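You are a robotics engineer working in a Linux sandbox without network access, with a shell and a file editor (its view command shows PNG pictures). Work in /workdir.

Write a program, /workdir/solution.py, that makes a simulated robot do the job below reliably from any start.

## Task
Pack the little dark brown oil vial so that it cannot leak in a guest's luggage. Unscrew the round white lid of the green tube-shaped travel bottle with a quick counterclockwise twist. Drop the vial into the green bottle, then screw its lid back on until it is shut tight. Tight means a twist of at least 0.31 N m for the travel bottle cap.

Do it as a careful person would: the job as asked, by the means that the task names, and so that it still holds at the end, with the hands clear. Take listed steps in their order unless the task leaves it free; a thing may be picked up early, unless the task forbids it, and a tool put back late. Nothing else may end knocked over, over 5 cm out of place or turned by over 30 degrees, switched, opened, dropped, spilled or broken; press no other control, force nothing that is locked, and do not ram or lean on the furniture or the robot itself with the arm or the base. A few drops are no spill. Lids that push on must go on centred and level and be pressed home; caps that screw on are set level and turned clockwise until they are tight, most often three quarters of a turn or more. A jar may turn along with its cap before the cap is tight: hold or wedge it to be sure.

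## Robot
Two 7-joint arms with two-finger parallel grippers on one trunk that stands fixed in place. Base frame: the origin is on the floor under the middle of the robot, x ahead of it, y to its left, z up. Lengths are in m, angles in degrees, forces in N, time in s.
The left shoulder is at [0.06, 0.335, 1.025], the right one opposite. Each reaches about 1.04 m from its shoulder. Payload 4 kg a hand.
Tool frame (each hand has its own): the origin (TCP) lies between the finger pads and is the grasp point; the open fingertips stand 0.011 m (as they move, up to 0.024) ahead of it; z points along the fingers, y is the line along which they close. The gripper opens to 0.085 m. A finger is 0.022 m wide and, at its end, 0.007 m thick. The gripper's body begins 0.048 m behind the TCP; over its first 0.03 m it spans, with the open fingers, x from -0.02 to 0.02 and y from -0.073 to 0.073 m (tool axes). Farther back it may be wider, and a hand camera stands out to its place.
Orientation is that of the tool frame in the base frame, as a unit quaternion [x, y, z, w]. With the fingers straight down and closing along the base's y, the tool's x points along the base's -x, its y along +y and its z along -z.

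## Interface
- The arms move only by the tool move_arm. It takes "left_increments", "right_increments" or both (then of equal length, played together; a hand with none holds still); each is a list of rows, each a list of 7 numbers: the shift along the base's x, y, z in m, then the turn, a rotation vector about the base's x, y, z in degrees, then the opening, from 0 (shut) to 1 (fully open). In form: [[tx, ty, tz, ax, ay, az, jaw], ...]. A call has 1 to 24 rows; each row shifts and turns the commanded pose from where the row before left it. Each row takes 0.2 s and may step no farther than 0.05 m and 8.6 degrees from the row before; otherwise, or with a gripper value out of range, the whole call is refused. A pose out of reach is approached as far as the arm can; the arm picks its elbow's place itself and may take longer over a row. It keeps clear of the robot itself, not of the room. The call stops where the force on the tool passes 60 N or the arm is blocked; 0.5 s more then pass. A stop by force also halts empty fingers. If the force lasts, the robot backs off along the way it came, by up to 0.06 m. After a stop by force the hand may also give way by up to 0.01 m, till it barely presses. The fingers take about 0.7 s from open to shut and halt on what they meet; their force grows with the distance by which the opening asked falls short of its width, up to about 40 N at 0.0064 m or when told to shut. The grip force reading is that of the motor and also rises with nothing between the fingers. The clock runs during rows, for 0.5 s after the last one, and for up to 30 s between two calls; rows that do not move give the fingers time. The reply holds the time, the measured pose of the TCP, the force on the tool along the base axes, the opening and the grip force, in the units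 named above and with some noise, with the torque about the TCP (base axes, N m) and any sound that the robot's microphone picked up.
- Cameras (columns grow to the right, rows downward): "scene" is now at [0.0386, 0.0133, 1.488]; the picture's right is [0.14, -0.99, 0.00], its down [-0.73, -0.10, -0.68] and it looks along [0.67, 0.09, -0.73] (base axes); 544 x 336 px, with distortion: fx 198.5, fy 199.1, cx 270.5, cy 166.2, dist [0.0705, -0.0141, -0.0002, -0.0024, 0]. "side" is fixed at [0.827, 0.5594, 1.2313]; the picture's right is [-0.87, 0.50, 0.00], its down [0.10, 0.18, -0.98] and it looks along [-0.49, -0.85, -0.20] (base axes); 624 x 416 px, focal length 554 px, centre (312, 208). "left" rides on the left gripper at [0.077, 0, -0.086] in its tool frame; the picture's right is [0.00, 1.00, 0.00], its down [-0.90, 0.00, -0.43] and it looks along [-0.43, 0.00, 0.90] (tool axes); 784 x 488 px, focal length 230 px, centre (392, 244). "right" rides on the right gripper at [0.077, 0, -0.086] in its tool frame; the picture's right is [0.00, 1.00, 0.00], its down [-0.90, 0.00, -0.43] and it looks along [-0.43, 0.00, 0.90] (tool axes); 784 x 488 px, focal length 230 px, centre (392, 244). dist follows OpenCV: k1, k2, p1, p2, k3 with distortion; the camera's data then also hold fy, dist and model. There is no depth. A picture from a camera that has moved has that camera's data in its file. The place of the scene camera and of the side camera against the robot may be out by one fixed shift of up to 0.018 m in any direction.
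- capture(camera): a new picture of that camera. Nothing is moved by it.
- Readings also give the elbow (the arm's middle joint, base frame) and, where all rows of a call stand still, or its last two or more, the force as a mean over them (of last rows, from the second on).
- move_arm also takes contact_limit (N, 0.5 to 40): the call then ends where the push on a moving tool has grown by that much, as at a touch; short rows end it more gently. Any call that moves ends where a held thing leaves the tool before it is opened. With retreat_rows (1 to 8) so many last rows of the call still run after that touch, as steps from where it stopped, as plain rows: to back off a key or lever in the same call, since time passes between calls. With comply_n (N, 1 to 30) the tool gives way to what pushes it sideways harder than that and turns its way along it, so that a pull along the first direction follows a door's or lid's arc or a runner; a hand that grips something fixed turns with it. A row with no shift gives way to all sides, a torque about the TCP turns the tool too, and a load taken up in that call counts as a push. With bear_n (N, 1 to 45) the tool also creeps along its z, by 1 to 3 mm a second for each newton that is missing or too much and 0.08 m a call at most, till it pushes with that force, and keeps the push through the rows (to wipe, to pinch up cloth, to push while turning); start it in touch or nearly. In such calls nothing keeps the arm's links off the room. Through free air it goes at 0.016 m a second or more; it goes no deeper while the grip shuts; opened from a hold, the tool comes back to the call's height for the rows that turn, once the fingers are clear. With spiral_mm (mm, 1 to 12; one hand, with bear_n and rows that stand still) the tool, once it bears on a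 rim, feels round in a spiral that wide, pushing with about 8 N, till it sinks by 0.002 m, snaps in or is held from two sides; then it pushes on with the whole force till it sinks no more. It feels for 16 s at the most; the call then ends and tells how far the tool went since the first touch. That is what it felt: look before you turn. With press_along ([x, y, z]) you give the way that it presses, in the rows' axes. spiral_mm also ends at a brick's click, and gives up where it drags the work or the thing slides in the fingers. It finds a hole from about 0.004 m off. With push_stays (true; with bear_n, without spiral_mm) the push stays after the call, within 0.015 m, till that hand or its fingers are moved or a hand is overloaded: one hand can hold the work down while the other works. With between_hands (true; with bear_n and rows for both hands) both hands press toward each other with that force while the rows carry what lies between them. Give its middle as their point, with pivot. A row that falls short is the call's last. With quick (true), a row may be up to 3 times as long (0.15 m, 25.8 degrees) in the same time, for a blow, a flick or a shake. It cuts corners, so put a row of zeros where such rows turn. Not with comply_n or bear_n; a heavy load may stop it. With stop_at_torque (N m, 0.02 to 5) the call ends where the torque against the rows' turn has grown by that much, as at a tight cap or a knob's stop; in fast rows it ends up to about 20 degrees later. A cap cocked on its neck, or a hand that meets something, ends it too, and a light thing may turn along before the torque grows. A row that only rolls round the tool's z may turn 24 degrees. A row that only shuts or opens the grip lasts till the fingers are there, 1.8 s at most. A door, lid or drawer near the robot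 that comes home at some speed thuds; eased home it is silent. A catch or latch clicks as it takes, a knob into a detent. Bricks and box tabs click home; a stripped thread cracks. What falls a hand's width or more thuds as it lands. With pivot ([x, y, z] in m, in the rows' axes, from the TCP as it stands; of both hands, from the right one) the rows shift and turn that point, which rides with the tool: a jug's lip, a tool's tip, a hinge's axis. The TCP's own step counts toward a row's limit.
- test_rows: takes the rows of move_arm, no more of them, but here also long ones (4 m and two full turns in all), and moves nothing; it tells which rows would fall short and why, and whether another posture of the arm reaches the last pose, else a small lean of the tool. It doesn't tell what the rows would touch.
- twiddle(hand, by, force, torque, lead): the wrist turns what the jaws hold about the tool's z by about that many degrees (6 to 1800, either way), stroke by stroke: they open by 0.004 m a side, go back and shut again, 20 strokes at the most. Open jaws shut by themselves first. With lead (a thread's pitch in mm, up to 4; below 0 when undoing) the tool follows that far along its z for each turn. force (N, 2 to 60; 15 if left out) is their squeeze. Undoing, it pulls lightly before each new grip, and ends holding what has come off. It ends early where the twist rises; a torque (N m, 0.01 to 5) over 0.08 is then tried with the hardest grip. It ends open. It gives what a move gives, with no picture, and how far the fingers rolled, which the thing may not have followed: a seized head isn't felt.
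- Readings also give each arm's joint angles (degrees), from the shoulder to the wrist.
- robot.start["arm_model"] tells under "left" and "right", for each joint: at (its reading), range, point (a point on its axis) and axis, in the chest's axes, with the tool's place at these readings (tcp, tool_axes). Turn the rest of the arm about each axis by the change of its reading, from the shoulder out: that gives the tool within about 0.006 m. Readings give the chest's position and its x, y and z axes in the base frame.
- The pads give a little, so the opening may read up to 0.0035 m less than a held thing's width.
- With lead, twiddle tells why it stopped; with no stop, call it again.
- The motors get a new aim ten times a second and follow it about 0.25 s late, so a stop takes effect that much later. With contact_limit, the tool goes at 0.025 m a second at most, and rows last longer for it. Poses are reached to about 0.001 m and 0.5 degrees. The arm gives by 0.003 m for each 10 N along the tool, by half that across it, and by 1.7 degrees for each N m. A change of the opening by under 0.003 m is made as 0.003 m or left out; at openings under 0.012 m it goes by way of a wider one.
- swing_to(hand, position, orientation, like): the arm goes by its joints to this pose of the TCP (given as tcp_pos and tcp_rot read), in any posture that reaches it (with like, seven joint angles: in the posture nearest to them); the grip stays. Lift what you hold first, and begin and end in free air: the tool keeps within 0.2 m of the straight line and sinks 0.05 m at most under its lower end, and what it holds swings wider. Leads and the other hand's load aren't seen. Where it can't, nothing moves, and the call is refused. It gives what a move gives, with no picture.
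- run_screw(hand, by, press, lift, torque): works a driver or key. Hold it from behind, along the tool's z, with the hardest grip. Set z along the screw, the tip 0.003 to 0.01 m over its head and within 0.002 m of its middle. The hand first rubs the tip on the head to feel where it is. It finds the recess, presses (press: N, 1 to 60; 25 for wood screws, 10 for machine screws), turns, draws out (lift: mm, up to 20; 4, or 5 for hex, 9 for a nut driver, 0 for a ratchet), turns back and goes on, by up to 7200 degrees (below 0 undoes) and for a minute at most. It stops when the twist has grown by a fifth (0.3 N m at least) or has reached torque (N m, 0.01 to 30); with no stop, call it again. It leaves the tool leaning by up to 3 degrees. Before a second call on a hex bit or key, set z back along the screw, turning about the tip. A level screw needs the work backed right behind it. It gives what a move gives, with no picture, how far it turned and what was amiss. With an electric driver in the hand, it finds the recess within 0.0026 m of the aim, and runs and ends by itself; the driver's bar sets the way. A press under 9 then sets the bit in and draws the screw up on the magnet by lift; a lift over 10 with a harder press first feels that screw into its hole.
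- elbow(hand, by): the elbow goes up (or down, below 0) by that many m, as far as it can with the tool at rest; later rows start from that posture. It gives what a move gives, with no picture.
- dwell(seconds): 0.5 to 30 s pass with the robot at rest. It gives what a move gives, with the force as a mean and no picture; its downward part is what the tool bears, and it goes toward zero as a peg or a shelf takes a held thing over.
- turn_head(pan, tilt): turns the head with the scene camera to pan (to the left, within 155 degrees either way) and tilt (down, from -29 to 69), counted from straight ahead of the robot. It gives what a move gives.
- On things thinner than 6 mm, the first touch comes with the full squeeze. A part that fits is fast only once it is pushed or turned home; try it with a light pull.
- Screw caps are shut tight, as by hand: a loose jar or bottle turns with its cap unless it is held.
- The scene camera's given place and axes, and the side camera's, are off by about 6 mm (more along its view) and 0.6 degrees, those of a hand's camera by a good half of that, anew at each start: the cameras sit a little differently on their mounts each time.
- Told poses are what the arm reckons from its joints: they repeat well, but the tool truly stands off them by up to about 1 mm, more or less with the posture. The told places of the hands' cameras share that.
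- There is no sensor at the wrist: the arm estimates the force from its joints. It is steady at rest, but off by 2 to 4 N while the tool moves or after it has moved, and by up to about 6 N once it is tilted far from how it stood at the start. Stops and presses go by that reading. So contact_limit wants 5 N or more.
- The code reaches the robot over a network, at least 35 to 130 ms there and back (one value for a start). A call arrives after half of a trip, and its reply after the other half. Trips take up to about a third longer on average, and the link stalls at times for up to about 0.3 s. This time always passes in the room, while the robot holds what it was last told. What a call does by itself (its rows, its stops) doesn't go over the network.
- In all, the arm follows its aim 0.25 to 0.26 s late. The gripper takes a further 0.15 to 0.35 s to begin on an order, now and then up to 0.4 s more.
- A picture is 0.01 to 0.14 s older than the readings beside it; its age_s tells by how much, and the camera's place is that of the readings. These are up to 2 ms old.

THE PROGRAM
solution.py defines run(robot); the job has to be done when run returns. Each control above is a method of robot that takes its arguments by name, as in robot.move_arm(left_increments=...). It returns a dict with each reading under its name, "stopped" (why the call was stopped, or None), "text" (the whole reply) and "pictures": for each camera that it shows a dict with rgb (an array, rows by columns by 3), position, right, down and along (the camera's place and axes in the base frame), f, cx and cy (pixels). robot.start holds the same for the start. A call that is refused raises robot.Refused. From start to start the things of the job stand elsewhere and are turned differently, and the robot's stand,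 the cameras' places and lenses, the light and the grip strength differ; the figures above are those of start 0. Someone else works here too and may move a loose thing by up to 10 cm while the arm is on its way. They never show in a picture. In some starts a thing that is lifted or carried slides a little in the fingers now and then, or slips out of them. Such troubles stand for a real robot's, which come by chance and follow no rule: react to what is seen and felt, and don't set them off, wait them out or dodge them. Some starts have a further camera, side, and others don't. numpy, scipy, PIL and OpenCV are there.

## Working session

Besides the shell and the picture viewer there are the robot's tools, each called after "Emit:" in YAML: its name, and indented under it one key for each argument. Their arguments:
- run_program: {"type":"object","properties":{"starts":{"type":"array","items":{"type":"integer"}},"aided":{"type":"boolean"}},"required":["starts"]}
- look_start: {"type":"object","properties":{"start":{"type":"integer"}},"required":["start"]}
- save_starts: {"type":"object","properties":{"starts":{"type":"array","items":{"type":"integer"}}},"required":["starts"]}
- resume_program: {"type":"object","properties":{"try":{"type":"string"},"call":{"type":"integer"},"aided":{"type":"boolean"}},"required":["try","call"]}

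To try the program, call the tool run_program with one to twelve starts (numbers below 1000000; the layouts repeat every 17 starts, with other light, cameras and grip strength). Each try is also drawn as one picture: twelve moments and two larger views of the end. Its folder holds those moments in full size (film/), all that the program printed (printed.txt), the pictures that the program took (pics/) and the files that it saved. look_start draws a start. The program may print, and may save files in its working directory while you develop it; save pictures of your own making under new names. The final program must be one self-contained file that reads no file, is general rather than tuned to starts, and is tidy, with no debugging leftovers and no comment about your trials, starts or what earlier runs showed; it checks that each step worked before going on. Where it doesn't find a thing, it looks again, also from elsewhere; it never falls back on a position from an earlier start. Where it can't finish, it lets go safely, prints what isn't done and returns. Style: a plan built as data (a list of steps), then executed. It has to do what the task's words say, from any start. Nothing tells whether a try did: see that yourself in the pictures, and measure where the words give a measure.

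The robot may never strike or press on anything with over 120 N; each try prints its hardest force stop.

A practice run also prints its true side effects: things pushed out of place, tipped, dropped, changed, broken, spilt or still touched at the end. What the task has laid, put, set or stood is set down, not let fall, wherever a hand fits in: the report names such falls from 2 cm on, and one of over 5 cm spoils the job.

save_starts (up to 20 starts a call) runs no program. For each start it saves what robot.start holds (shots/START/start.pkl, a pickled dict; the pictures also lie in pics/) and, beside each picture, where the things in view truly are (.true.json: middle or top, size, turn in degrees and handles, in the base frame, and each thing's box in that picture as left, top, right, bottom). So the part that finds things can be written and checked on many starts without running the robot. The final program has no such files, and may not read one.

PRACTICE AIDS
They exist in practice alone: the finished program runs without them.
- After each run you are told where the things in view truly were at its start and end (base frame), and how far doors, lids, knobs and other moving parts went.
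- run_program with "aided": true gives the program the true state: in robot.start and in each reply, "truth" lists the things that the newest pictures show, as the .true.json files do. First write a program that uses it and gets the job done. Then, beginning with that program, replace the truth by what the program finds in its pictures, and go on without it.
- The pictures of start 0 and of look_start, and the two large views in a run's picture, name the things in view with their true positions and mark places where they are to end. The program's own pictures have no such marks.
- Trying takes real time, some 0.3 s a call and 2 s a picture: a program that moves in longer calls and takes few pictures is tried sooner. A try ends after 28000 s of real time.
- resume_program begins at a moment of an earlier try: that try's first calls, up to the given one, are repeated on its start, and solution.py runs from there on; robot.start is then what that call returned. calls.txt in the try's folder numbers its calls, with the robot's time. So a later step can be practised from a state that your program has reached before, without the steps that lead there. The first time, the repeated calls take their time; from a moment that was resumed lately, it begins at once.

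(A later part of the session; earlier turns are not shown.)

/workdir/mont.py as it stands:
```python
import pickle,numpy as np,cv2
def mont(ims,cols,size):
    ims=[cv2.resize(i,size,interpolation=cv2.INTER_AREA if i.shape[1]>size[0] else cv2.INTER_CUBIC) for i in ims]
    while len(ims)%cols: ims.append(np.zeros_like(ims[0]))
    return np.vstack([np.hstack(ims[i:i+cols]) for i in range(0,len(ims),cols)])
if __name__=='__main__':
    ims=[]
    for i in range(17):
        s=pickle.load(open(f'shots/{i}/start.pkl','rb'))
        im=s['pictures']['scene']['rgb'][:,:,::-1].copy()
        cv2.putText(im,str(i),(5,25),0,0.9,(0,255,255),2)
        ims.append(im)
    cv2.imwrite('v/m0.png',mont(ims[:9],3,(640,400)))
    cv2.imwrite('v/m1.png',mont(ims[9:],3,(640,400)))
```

View /workdir/v/m0.png

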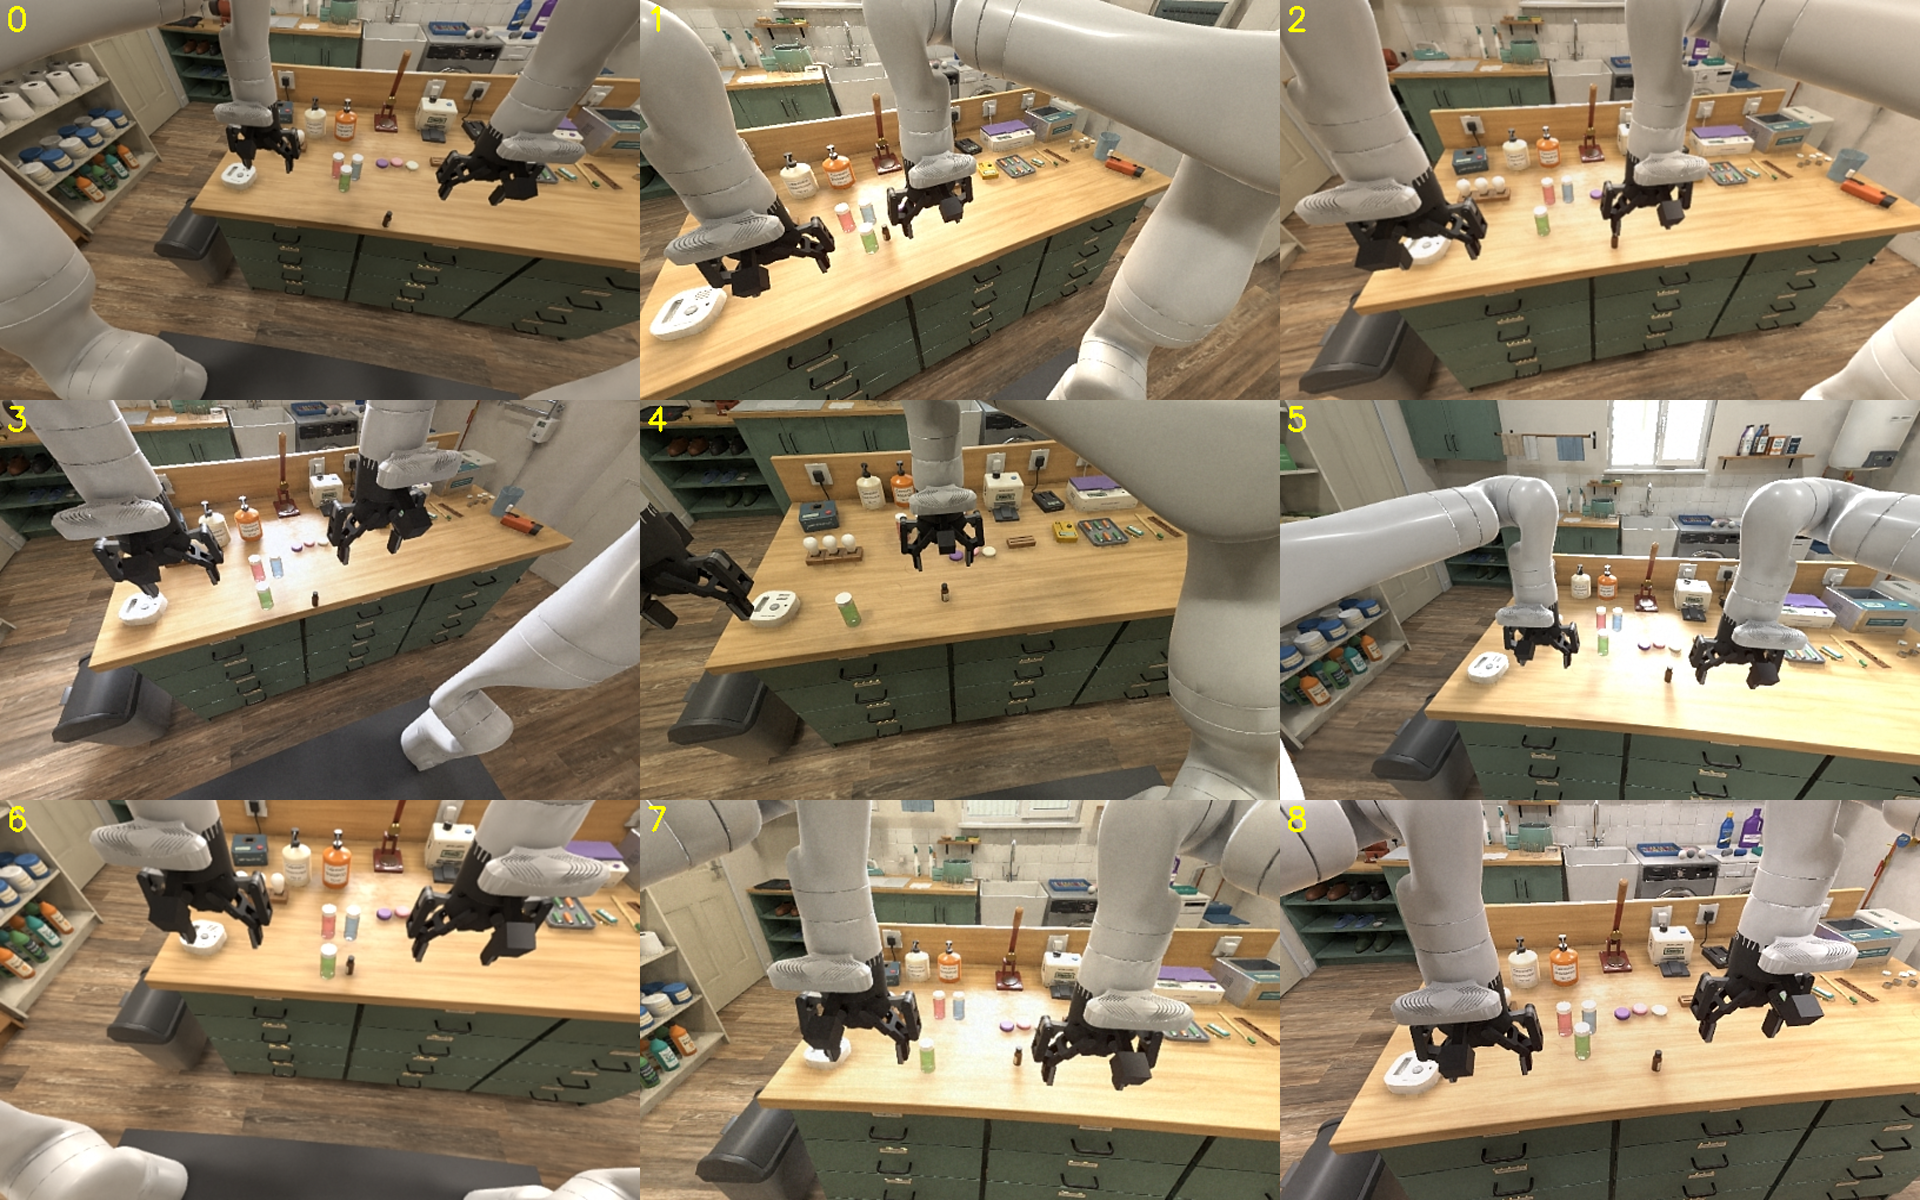

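View /workdir/v/m1.png

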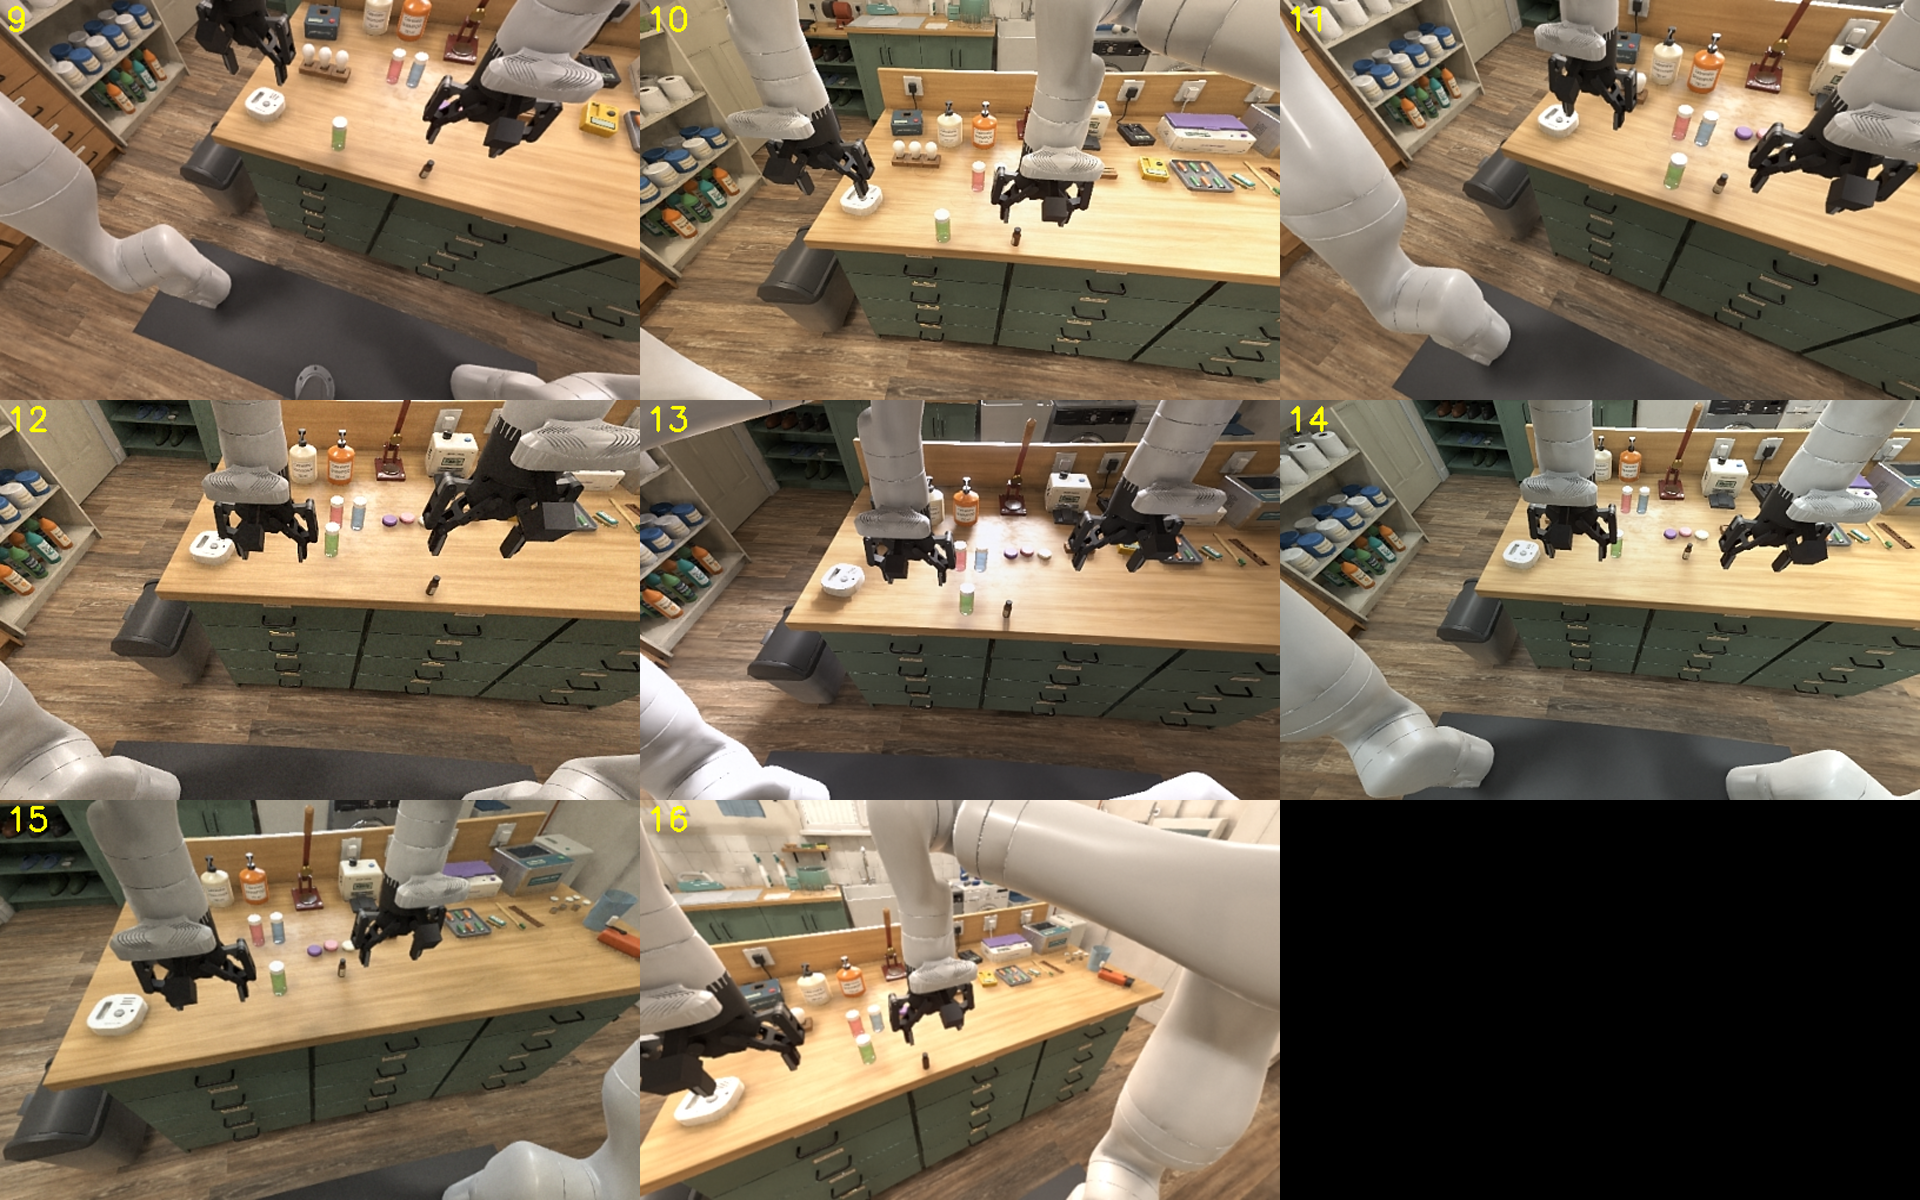

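```bash
cd /workdir; cat > crops.py <<'E'
import pickle,numpy as np,cv2,json
from mont import mont
ims=[]
for i in range(17):
    s=pickle.load(open(f'shots/{i}/start.pkl','rb'))
    for cam in ['side']:
        T=json.load(open(f'shots/{i}/pics/000_{cam}.true.json'))['things']
        im=s['pictures'][cam]['rgb'][:,:,::-1]
        for t in T:
            if (t['name']=='travel bottle' and t['yaw']!=90) or 'vial' in t['name']:
                l,tp,r,b=t['box']; c=((l+r)/2,(tp+b)/2); h=int(max(b-tp,r-l)*0.75)
                cr=cv2.getRectSubPix(np.ascontiguousarray(im),(int(h*1.3),2*h),c)
                cr=cv2.resize(cr,(195,300),interpolation=cv2.INTER_CUBIC)
                cv2.putText(cr,str(i),(5,25),0,0.7,(0,255,255),2)
                ims.append(cr)
cv2.imwrite('v/c.png',mont(ims,9,(195,300)))
E
python3 crops.py
```

```text
(no output)
```

View /workdir/v/c.png

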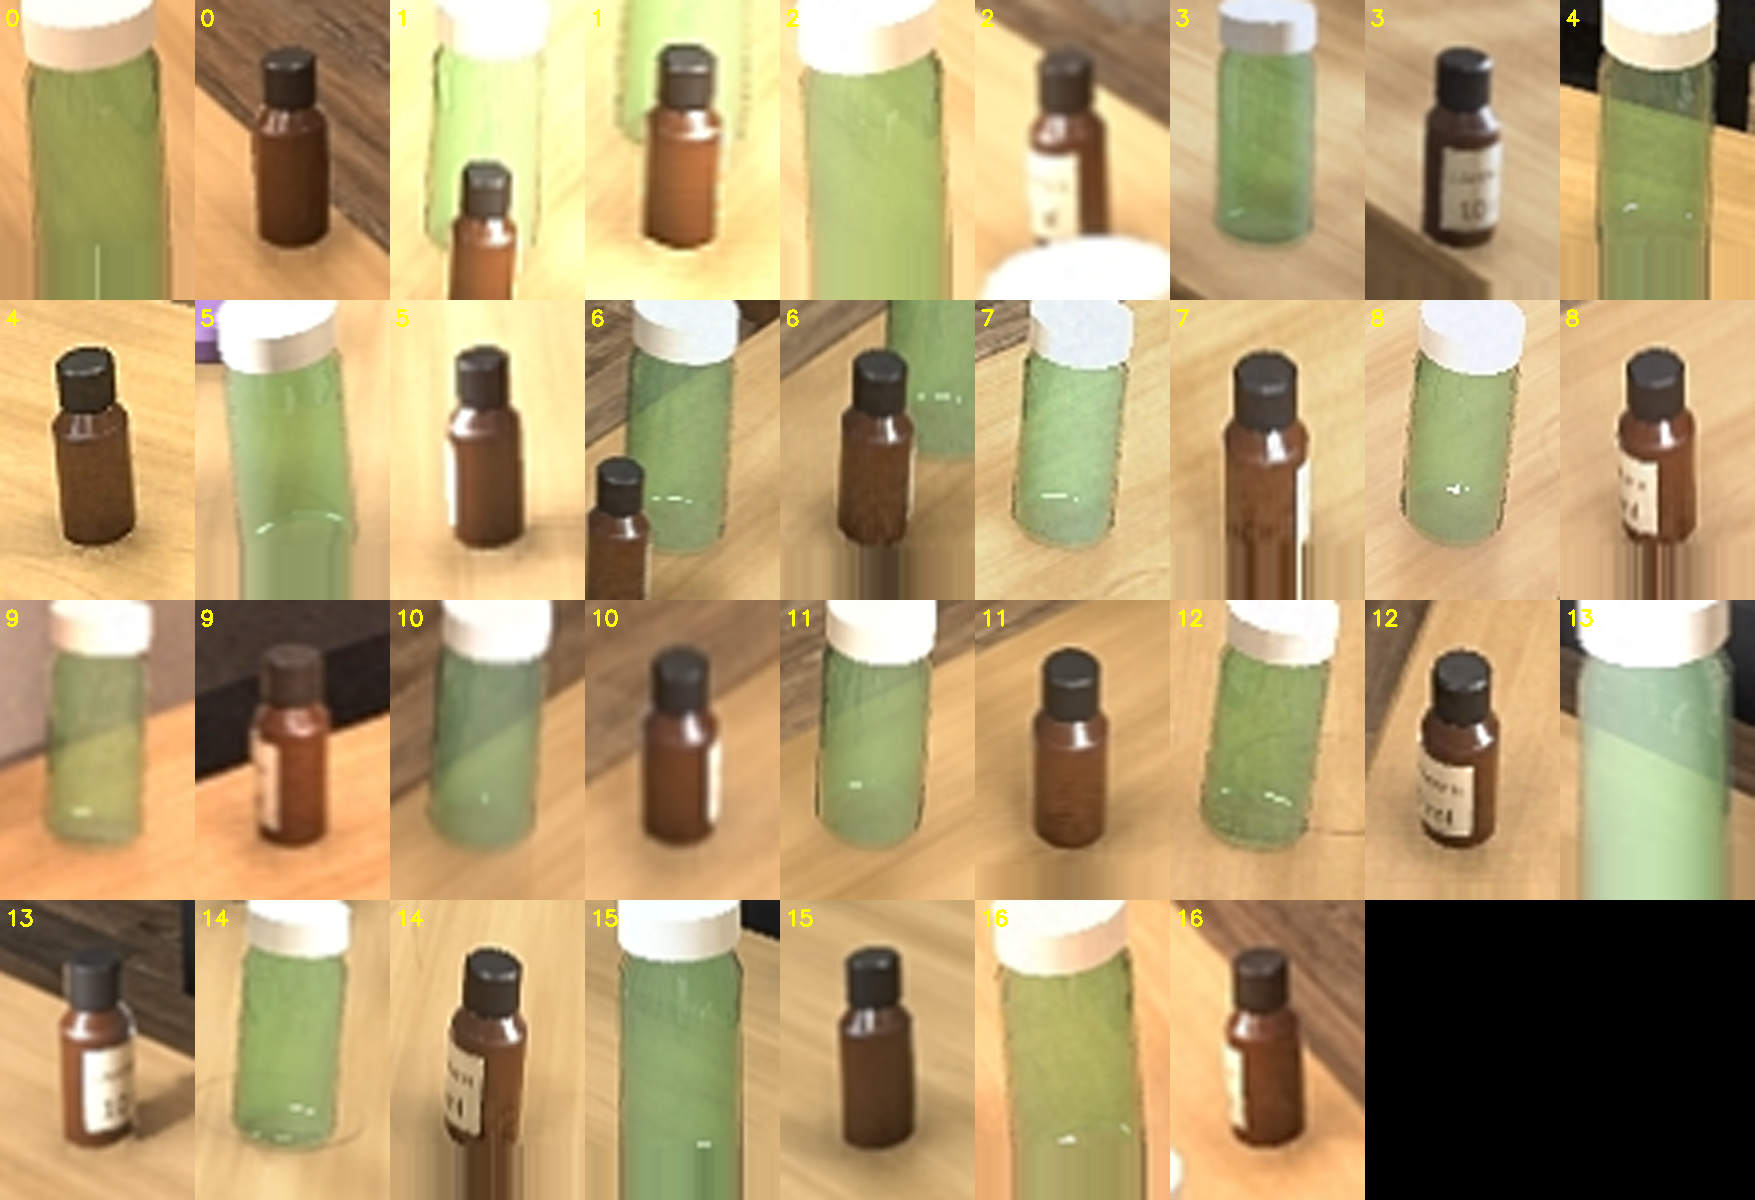

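```bash
cd /workdir; cat > kin.py <<'E'
import pickle,numpy as np
from scipy.spatial.transform import Rotation as Rot
from scipy.optimize import least_squares
S=pickle.load(open('shots/0/start.pkl','rb'))
CH=np.array(S['chest position'])
def fk(h,q,pts=False):
    m=S['arm_model'][h]; R=np.eye(3); t=np.zeros(3); P=[]
    for a,p,q0,qi in zip(m['axis'],m['point'],m['at'],q):
        a=np.array(a);p=np.array(p)
        P.append(R@p+t+CH)
        r=Rot.from_rotvec(a/np.linalg.norm(a)*np.radians(qi-q0)).as_matrix()
        t=t+R@(p-r@p); R=R@r
    out=R@np.array(m['tcp'])+t+CH, R@np.array(m['tool_axes']).T
    return (*out,np.array(P)) if pts else out
def ik(h,p,R,q0):
    rg=np.array(S['arm_model'][h]['range'])
    def f(q):
        a,b=fk(h,q)
        return np.r_[(a-p)*100,Rot.from_matrix(b@R.T).as_rotvec()*30,(q-q0)*1e-4]
    r=least_squares(f,np.clip(q0,rg[:,0]+3,rg[:,1]-3),bounds=(rg[:,0]+2,rg[:,1]-2))
    return r.x,np.linalg.norm(r.fun[:6])
def side(az,tilt):
    a,t=np.radians(az),np.radians(tilt)
    z=np.array([np.cos(a)*np.cos(t),np.sin(a)*np.cos(t),-np.sin(t)])
    x=np.array([np.cos(a)*np.sin(t),np.sin(a)*np.sin(t),np.cos(t)])
    return np.c_[x,np.cross(z,x),z]
if __name__=='__main__':
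    np.set_printoptions(precision=2,suppress=True,linewidth=200)
    print(fk('left',[0]*7,True)); print(fk('right',[0]*7,True))
    for b in [(0.52,0.0),(0.53,0.13),(0.586,0.228),(0.667,0),(0.78,0.06),(0.677,-0.063)]:
        for az in (-15,-30,-45,-60,-75):
            R=side(az,10)
            o=[]
            for back in (0,0.09):
                p=np.array([*b,0.91])-R[:,2]*back
                q,e=ik('left',p,R,np.array([0,50,0,120,0,-60,90.]))
                o+=[q.round(0),round(e,2)]
            print(b,az,*o)
E
python3 kin.py
```

```text
(array([0.06, 0.33, 2.07]), array([[-1., -0.,  0.],
       [ 0., -1.,  0.],
       [ 0.,  0.,  1.]]), array([[0.06, 0.33, 0.9 ],
       [0.06, 0.34, 1.02],
       [0.06, 0.34, 1.24],
       [0.06, 0.34, 1.45],
       [0.06, 0.33, 1.65],
       [0.06, 0.33, 1.76],
       [0.06, 0.33, 1.93]]))
(array([ 0.06, -0.33,  2.07]), array([[-1., -0., -0.],
       [ 0., -1.,  0.],
       [-0.,  0.,  1.]]), array([[ 0.06, -0.33,  0.9 ],
       [ 0.06, -0.34,  1.02],
       [ 0.06, -0.34,  1.24],
       [ 0.06, -0.34,  1.45],
       [ 0.06, -0.33,  1.65],
       [ 0.06, -0.33,  1.76],
       [ 0.06, -0.33,  1.93]]))
(0.52, 0.0) -15 [  22.   69.  -48.  132.  -30. -113.   32.] 0.0 [  45.   61.  -35.  143.  -54. -115.    5.] 0.26
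(0.52, 0.0) -30 [   8.   70.  -46.  139.   -6. -102.   41.] 0.0 [  22.   68.  -45.  143.  -22. -115.   31.] 5.93
(0.52, 0.0) -45 [ -8.  68. -45. 138.  17. -79.  45.] 0.0 [-38. 107. -83. 143.  -2. -58. 107.] 4.47
(0.52, 0.0) -60 [-23.  70. -50. 130.  38. -50.  41.] 0.0 [-31.  61. -38. 140.  54. -57.  30.] 0.0
(0.52, 0.0) -75 [ -4.  55. -13. 118.  74. -67.  -5.] 0.0 [ -9.  51.  -1. 123.  84. -79.  -7.] 0.0
(0.53, 0.13) -15 [   2.   73.  -47.  143.  -12. -115.   39.] 2.48 [  43.   64.  -26.  143.  -58. -115.   -5.] 8.89
(0.53, 0.13) -30 [-38. 113. -85. 143.   4. -75. 108.] 2.45 [-67. 119. -82. 143.  -8. -41. 124.] 8.95
(0.53, 0.13) -45 [-32.  65. -38. 141.  41. -66.  38.] 0.0 [-71. 100. -79. 143.  -9. -26. 111.] 2.46
(0.53, 0.13) -60 [-21.  54. -13. 129.  72. -71.   5.] 0.0 [-25.  50.   3. 133.  87. -82.   3.] 0.0
(0.53, 0.13) -75 [ -8.  54.   8. 115.  89. -86. -12.] 0.0 [-13.  53.  18. 114.  98. -97. -12.] 0.0
(0.586, 0.228) -15 [-43. 111. -85. 143.   5. -86. 105.] 0.53 [-66. 121. -83. 143.   3. -57. 118.] 8.44
(0.586, 0.228) -30 [-37.  63. -35. 138.  36. -71.  35.] 0.0 [-77. 102. -81. 143.  -8. -36. 110.] 2.48
(0.586, 0.228) -45 [-31.  54. -14. 128.  66. -70.   6.] 0.0 [-35.  50.   1. 133.  80. -81.   3.] 0.0
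(0.586, 0.228) -60 [-18.  54.   8. 114.  84. -85. -13.] 0.0 [-23.  53.  18. 115.  93. -95. -13.] 0.0
(0.586, 0.228) -75 [ -10.   59.   21.   98.   92. -100.  -23.] 0.0 [ -16.   60.   28.   94.   98. -110.  -23.] 0.0
(0.667, 0) -15 [ 10.  65. -43. 114. -19. -84.  39.] 0.0 [ 13.  63. -45. 129. -24. -99.  35.] 0.0
(0.667, 0) -30 [ -3.  66. -44. 117.   2. -70.  40.] 0.0 [ -5.  63. -45. 133.   3. -83.  40.] 0.0
(0.667, 0) -45 [-17.  70. -51. 112.  24. -48.  40.] 0.0 [-25.  65. -49. 127.  28. -55.  39.] 0.0
(0.667, 0) -60 [ -8.  60. -25. 103.  61. -51.  -6.] 0.0 [-13.  54. -16. 113.  67. -63.  -8.] 0.0
(0.667, 0) -75 [  6.  60.   5.  88.  77. -75. -32.] 0.0 [  0.  57.  10.  94.  82. -84. -31.] 0.0
(0.78, 0.06) -15 [ -1.  66. -41. 101.  -9. -65.  40.] 0.0 [ -2.  62. -42. 118. -11. -78.  37.] 0.0
(0.78, 0.06) -30 [-14.  69. -47. 100.  13. -48.  38.] 0.0 [-20.  64. -46. 117.  15. -58.  37.] 0.0
(0.78, 0.06) -45 [-29.  88. -73.  92.  18. -18.  66.] 0.0 [-41.  85. -73. 106.  19. -20.  66.] 0.0
(0.78, 0.06) -60 [  2.  63.   2.  79.  70. -65. -36.] 0.0 [ -5.  59.   5.  89.  74. -73. -33.] 0.0
(0.78, 0.06) -75 [  6.  72.  20.  59.  74. -85. -54.] 0.0 [ -0.  69.  23.  63.  78. -92. -51.] 0.0
(0.677, -0.063) -15 [ 17.  67. -43. 104. -24. -81.  42.] 0.0 [ 20.  63. -45. 119. -29. -94.  37.] 0.0
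(0.677, -0.063) -30 [  5.  67. -44. 109.  -4. -68.  41.] 0.0 [  3.  63. -45. 126.  -5. -81.  40.] 0.0
(0.677, -0.063) -45 [ -7.  70. -50. 106.  17. -49.  41.] 0.0 [-15.  66. -49. 122.  20. -57.  40.] 0.0
(0.677, -0.063) -60 [-22.  89. -75.  97.  16. -16.  71.] 0.0 [-14.  58. -31. 110.  60. -50.   1.] 0.0
(0.677, -0.063) -75 [ 11.  62.   1.  84.  74. -68. -34.] 0.0 [  5.  58.   5.  92.  79. -77. -31.] 0.0
```

```bash
cd /workdir; cat > tk.py <<'E'
import numpy as np, pickle
from scipy.spatial.transform import Rotation as Rot
np.set_printoptions(precision=4,suppress=True,linewidth=200)
def side(az,tilt):
    a,t=np.radians(az),np.radians(tilt)
    z=np.array([np.cos(a)*np.cos(t),np.sin(a)*np.cos(t),-np.sin(t)])
    x=np.array([np.cos(a)*np.sin(t),np.sin(a)*np.sin(t),np.cos(t)])
    return np.c_[x,np.cross(z,x),z]
def down(yaw): return side(yaw+180,90)
class B:
    def __init__(s,r):
        s.r=r; s.now=r.start; s.jaw={'left':1.,'right':1.}; s.n=0
    def keep(s,o,tag=''):
        s.now={**s.now,**o}; s.n+=1
        print(f'[{s.n}]',tag,'t',o.get('t'),'stop',o.get('stopped'),list(o.get('pictures',{})))
        return o
    def show(s,h):
        n=s.now; print('     ',h,*[f'{k}={n[h+"_"+k]}' for k in ('tcp_pos','ft_force','ft_torque','opening','grip_force','joint angles')])
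    def pose(s,h): return np.array(s.now[h+'_tcp_pos']),Rot.from_quat(s.now[h+'_tcp_rot']).as_matrix()
    def rows(s,h,rows,tag='',**k):
        for i in range(0,len(rows),24):
            o=s.keep(s.r.move_arm(**{h+'_increments':[list(map(float,x)) for x in rows[i:i+24]]},**k),tag)
            if o['stopped']: break
        s.jaw[h]=rows[-1][6]; s.show(h)
        return o
    def go(s,h,p=None,R=None,jaw=None,step=0.03,turn=8,tag='',**k):
        p0,R0=s.pose(h)
        d=np.zeros(3) if p is None else np.array(p)-p0
        w=np.zeros(3) if R is None else Rot.from_matrix(R@R0.T).as_rotvec(degrees=True)
        n=max(1,int(np.ceil(max(np.linalg.norm(d)/step,np.linalg.norm(w)/turn))))
        j=s.jaw[h] if jaw is None else jaw
        return s.rows(h,[[*d/n,*w/n,j]]*n,tag,**k)
    def grip(s,h,j): return s.rows(h,[[0,0,0,0,0,0,j]],'grip')
    def roll(s,h,a,per=24,dz=0,**k):
        n=int(np.ceil(abs(a)/per)); return s.rows(h,[[0,0,dz/n,0,0,a/n,s.jaw[h]]]*n,f'roll {a}',**k)
    def swing(s,h,p,R,like=None):
        k={} if like is None else {'like':like}
        o=s.keep(s.r.swing_to(hand=h,position=list(map(float,p)),orientation=list(map(float,Rot.from_matrix(R).as_quat())),**k),'swing'); s.show(h); return o
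    def cap(s,c):
        o=s.r.capture(camera=c); s.n+=1; print(f'[{s.n}] cap',c); return o
def truth(o,name):
    return [t for t in o.get('truth',[]) if t['name']==name]
E
cat > e1.py <<'E'
def run(robot):
    b=B(robot)
    print(robot.start['truth'])
    bt=[t for t in truth(robot.start,'travel bottle') if t['yaw']!=90][0]
    c=np.array(bt['centre']); 
    R=side(-60,10); g=np.array([c[0],c[1],0.905])
    b.swing('left',g-0.1*R[:,2]+[0,0,0.1],R,[-20,55,-10,125,70,-70,0])
    b.go('left',g-0.1*R[:,2],R)
    o=b.cap('left'); print(o['text'], o.keys())
    o=b.go('left',g,R); print(o['text'])
    b.grip('left',0)
    b.cap('left');b.cap('side');b.cap('scene')
    b.swing('right',[c[0],c[1],1.1],down(0),[20,25,0,75,0,80,150])
    b.cap('right');b.cap('left')
    b.go('right',[c[0],c[1],1.02],down(30))
    b.cap('right');b.cap('left')
    o=b.go('right',[c[0],c[1],0.968],down(30),jaw=0.7,step=0.01,contact_limit=10); print(o['text'])
    b.cap('right');b.cap('left');b.cap('side');b.cap('scene')
E
cat tk.py e1.py > solution.py
```

```text
(no output)
```

Emit:
run_program:
  starts: [10]
  aided: true

```text
start 10: the program crashed; ended at 15 s after 9 calls; force stops 0; side effects: travel bottle is still touched; picture: runs/002_start10/film.png
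truly, at the start (base frame, m): travel bottle middle [0.538, 0.119, 0.908], turned 35.0 degrees; lavender oil vial middle [0.538, -0.086, 0.891], turned 167.0 degrees; travel bottle cap middle [0.538, 0.119, 0.953], turned 35.0 degrees; alarm test key middle [0.645, 0.386, 0.896], slid to -0.0 (shut 0.0, open 0.003); travel bottle cap middle [0.76, -0.04, 0.953], turned 90.0 degrees; smoke alarm middle [0.66, 0.4, 0.877], turned -100.0 degrees; travel bottle cap middle [0.76, 0.03, 0.953], turned 90.0 degrees
truly, at the end (base frame, m): travel bottle middle [0.539, 0.119, 0.909], turned 35.0 degrees; lavender oil vial middle [0.538, -0.086, 0.891], turned 167.0 degrees; travel bottle cap middle [0.539, 0.119, 0.953], turned 35.0 degrees; travel bottle middle [0.76, 0.03, 0.908], turned 90.0 degrees; travel bottle cap middle [0.76, 0.03, 0.953], turned 90.0 degrees; travel bottle middle [0.76, -0.04, 0.908], turned 90.0 degrees; travel bottle cap middle [0.76, -0.04, 0.953], turned 90.0 degrees; spare cells drawer middle [0.697, 0.202, 0.684], slid to 0.0 (shut 0.0, open 0.304); alarm test key middle [0.645, 0.386, 0.896], slid to -0.0 (shut 0.0, open 0.003); smoke alarm middle [0.66, 0.4, 0.877], turned -100.0 degrees; light bulb middle [0.89, 0.21, 0.907], turned 90.0 degrees; light bulb middle [0.89, 0.27, 0.907], turned 90.0 degrees; bulb rack middle [0.89, 0.27, 0.872], turned -90.0 degrees; plain soap round middle [0.83, -0.15, 0.869], turned 90.0 degrees; light bulb middle [0.89, 0.33, 0.907], turned 90.0 degrees; tap parts drawer middle [0.697, 0.202, 0.512], slid to 0.0 (shut 0.0, open 0.304)
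truly, parts that move: alarm test key slides from 0 (shut) to 3 (open) mm: -0 at the start, -0 to -0 on the way, -0 at the end; spare cells drawer slides from 0 (shut) to 304 (open) mm: 0 at the start, 0 to 0 on the way, 0 at the end; tap parts drawer slides from 0 (shut) to 304 (open) mm: 0 at the start, 0 to 0 on the way, 0 at the end
0.4886, 0.2033, 0.922] ft_force=[0.7, -3.7, -0.8] ft_torque=[0.06, -0.17, 0.22] opening=0.0851 grip_force=0.1 joint angles=[-37.3, 52.6, -14.2, 132.0, 86.9, -69.0, 4.4]
[3] cap left
taken dict_keys(['stopped', 'text', 'taken', 'truth', 'pictures'])
[4]  t 12.7 stop None []
      left tcp_pos=[0.5385, 0.1189, 0.9049] ft_force=[0.0, -4.0, -0.1] ft_torque=[0.08, -0.02, 0.34] opening=0.0851 grip_force=0.1 joint angles=[-24.6, 56.8, -20.4, 127.1, 70.5, -64.6, 7.7]
t: 12.7
left_tcp_pos: [0.5385, 0.1189, 0.9049]
left_tcp_rot: [0.663, -0.384, 0.556, 0.322]
left_ft_force: [0.0, -4.0, -0.1]
left_ft_torque: [0.08, -0.02, 0.34]
left_opening: 0.0851
left_grip_force: 0.1
left_joint angles: [-24.6, 56.8, -20.4, 127.1, 70.5, -64.6, 7.7]
left_elbow: [0.3771, 0.4811, 1.2572]
right_tcp_pos: [0.3691, -0.0714, 1.1477]
right_tcp_rot: [0.0, 1.0, 0.0, 0.0]
right_ft_force: [0.9, -0.7, 0.1]
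right_ft_torque: [0.07, 0.21, -0.04]
right_opening: 0.0851
right_grip_force: 0.0
right_joint angles: [37.7, 12.4, -2.7, 73.8, 0.6, 93.9, 139.7]
right_elbow: [0.1342, -0.279, 1.4361]
left joints allow a turn about the tool's z of: [180.0, -350.0]
chest position: [0.0, 0.0001, 1.0248]
chest axes: [[1.0, -0.0001, 0.0], [0.0001, 1.0, 0.0], [0.0, 0.0, 1.0]]
head pan, tilt: [5.9, 43.0]
[5] grip t 14.5 stop None []
      left tcp_pos=[0.5384, 0.1191, 0.9051] ft_force=[0.3, -3.8, 1.0] ft_torque=[0.11, -0.19, 0.16] opening=0.041 grip_force=39.0 joint angles=[-24.6, 56.8, -20.4, 127.2, 70.5, -64.6, 7.7]
[6] cap left
[7] cap side
[8] cap scene
Traceback (most recent call last):
  File "solution.py", line 55, in run
    b.swing('right',[c[0],c[1],1.1],down(0),[20,25,0,75,0,80,150])
    ~~~~~~~^^^^^^^^^^^^^^^^^^^^^^^^^^^^^^^^^^^^^^^^^^^^^^^^^^^^^^^
  File "solution.py", line 38, in swing
    o=s.keep(s.r.swing_to(hand=h,position=list(map(float,p)),orientation=list(map(float,Rot.from_matrix(R).as_quat())),**k),'swing'); s.show(h); return o
             ~~~~~~~~~~~~^^^^^^^^^^^^^^^^^^^^^^^^^^^^^^^^^^^^^^^^^^^^^^^^^^^^^^^^^^^^^^^^^^^^^^^^^^^^^^^^^^^^^^^^^^^^^^^^^^
Refused: it found no way there; nothing moved
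```

```bash
cd /workdir; ls runs/* runs/*/pics; cat runs/002_start10/calls.txt | cut -c1-200; head -c 2500 runs/002_start10/printed.txt | tail -c 1200
```

```text
runs/002_start10:
calls.txt
film
film.png
pics
printed.txt
solution.py

runs/002_start10/pics:
000_left.json
000_left.png
000_right.json
000_right.png
000_scene.json
000_scene.png
000_side.json
000_side.png
004_left.json
004_left.png
007_left.json
007_left.png
008_side.json
008_side.png
009_scene.json
009_scene.png
1 9.7 s swing_to
2 11.1 s move_arm
3 11.1 s capture
4 12.7 s move_arm
5 14.5 s move_arm
6 14.6 s capture
7 14.6 s capture
8 14.7 s capture
   left tcp_pos=[0.4886, 0.2033, 0.922] ft_force=[0.7, -3.7, -0.8] ft_torque=[0.06, -0.17, 0.22] opening=0.0851 grip_force=0.1 joint angles=[-37.3, 52.6, -14.2, 132.0, 86.9, -69.0, 4.4]
[3] cap left
taken dict_keys(['stopped', 'text', 'taken', 'truth', 'pictures'])
[4]  t 12.7 stop None []
      left tcp_pos=[0.5385, 0.1189, 0.9049] ft_force=[0.0, -4.0, -0.1] ft_torque=[0.08, -0.02, 0.34] opening=0.0851 grip_force=0.1 joint angles=[-24.6, 56.8, -20.4, 127.1, 70.5, -64.6, 7.7]
t: 12.7
left_tcp_pos: [0.5385, 0.1189, 0.9049]
left_tcp_rot: [0.663, -0.384, 0.556, 0.322]
left_ft_force: [0.0, -4.0, -0.1]
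left_ft_torque: [0.08, -0.02, 0.34]
left_opening: 0.0851
left_grip_force: 0.1
left_joint angles: [-24.6, 56.8, -20.4, 127.1, 70.5, -64.6, 7.7]
left_elbow: [0.3771, 0.4811, 1.2572]
right_tcp_pos: [0.3691, -0.0714, 1.1477]
right_tcp_rot: [0.0, 1.0, 0.0, 0.0]
right_ft_force: [0.9, -0.7, 0.1]
right_ft_torque: [0.07, 0.21, -0.04]
right_opening: 0.0851
right_grip_force: 0.0
right_joint angles: [37.7, 12.4, -2.7, 73.8, 0.6, 93.9, 139.7]
right_elbow: [0.1342, -0.279, 1.4361]
left joints allow a turn about the tool's z of: [180.0, -350.0]
chest position: [0.0, 0.0001, 1.0248]
chest axes: [[1.0, -0
```

View /workdir/runs/002_start10/film.png

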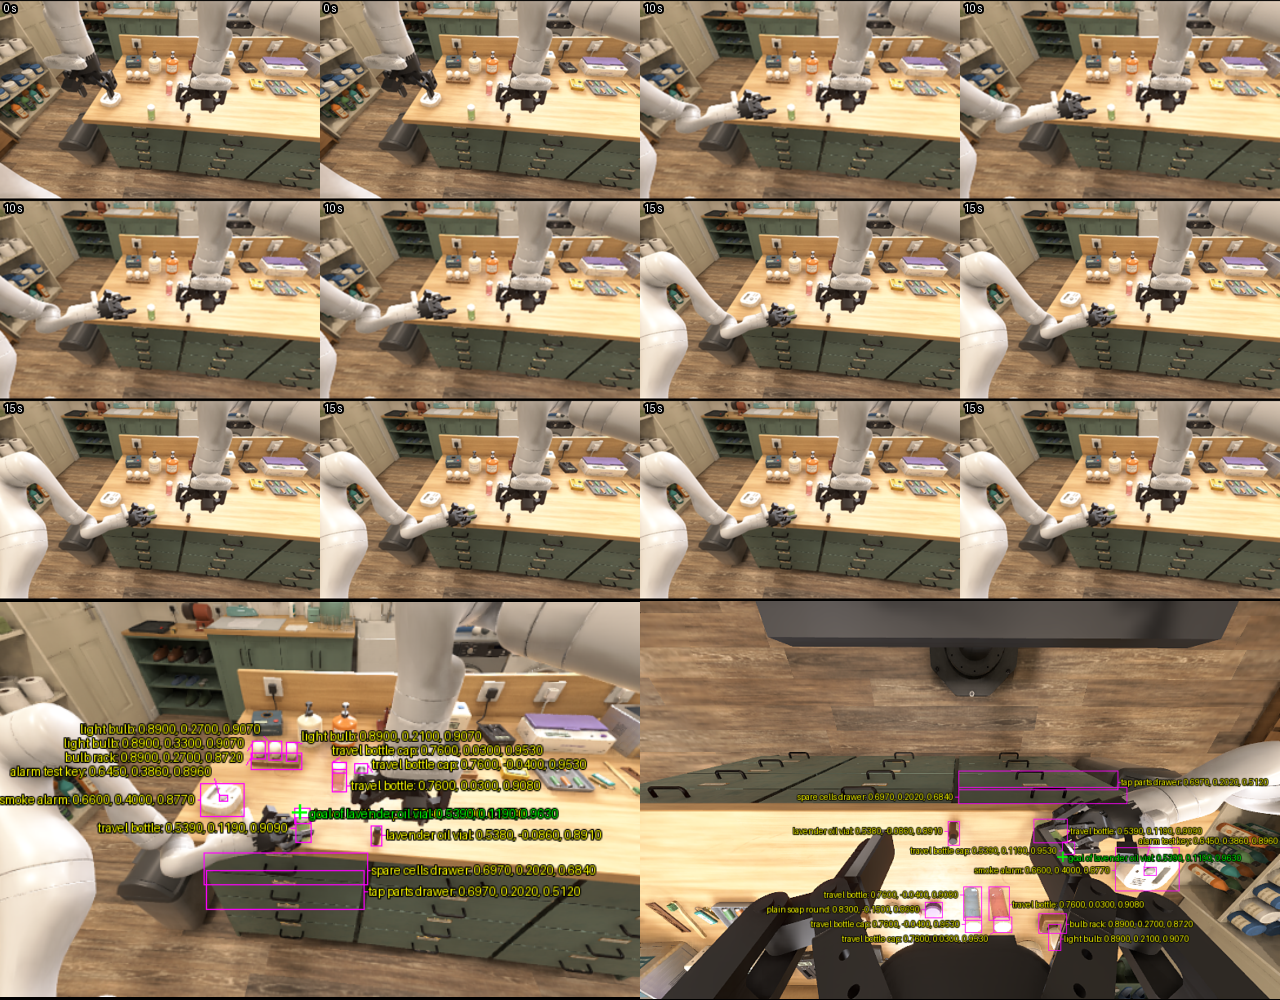

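```bash
cd /workdir; cat > mm.py <<'E'
import sys,cv2,numpy as np
from mont import mont
# usage: mm.py cols w h files...
c,w,h=map(int,sys.argv[1:4])
ims=[]
for f in sys.argv[4:]:
    im=cv2.resize(cv2.imread(f),(w,h),interpolation=cv2.INTER_AREA); cv2.putText(im,f.split('/')[-1][:-4],(5,18),0,0.6,(0,255,255),2); ims.append(im)
cv2.imwrite('v/m.png',mont(ims,c,(w,h)))
E
python3 mm.py 2 784 488 runs/002_start10/pics/00{4_left,7_left,8_side,9_scene}.png
```

```text
(no output)
```

View /workdir/v/m.png

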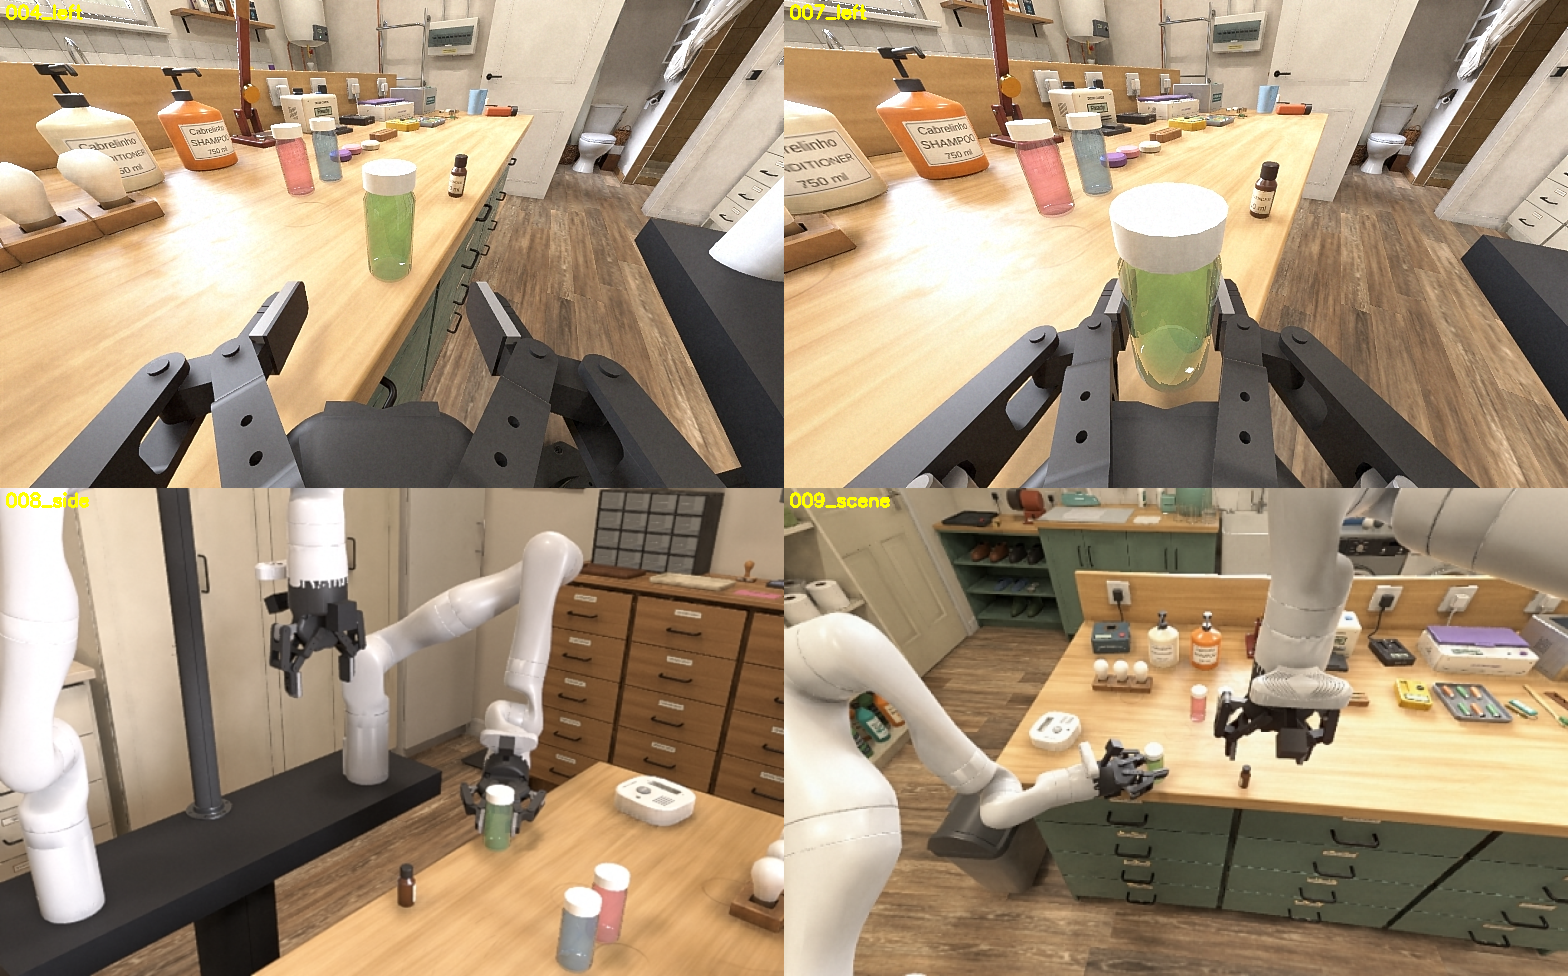

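```bash
cd /workdir; cat > e1.py <<'E'
def run(robot):
    b=B(robot); b.jaw['left']=0
    b.keep(robot.dwell(seconds=0.5))
    c=np.array([0.5385,0.119])
    o=b.go('right',[c[0],c[1],1.1],down(-120)); print(o['text'])
    b.cap('right');b.cap('left')
    b.go('right',[c[0],c[1],1.02])
    b.cap('right');b.cap('left')
    o=b.go('right',[c[0],c[1],0.966],jaw=0.7,step=0.01,contact_limit=10); print(o['text'])
    b.cap('right');b.cap('left');b.cap('side');b.cap('scene')
    for a in (-20,20):
        print(robot.test_rows(right_increments=[[0,0,0,0,0,a,0.5]]*18)['text'])
E
cat tk.py e1.py > solution.py
```

```text
(no output)
```

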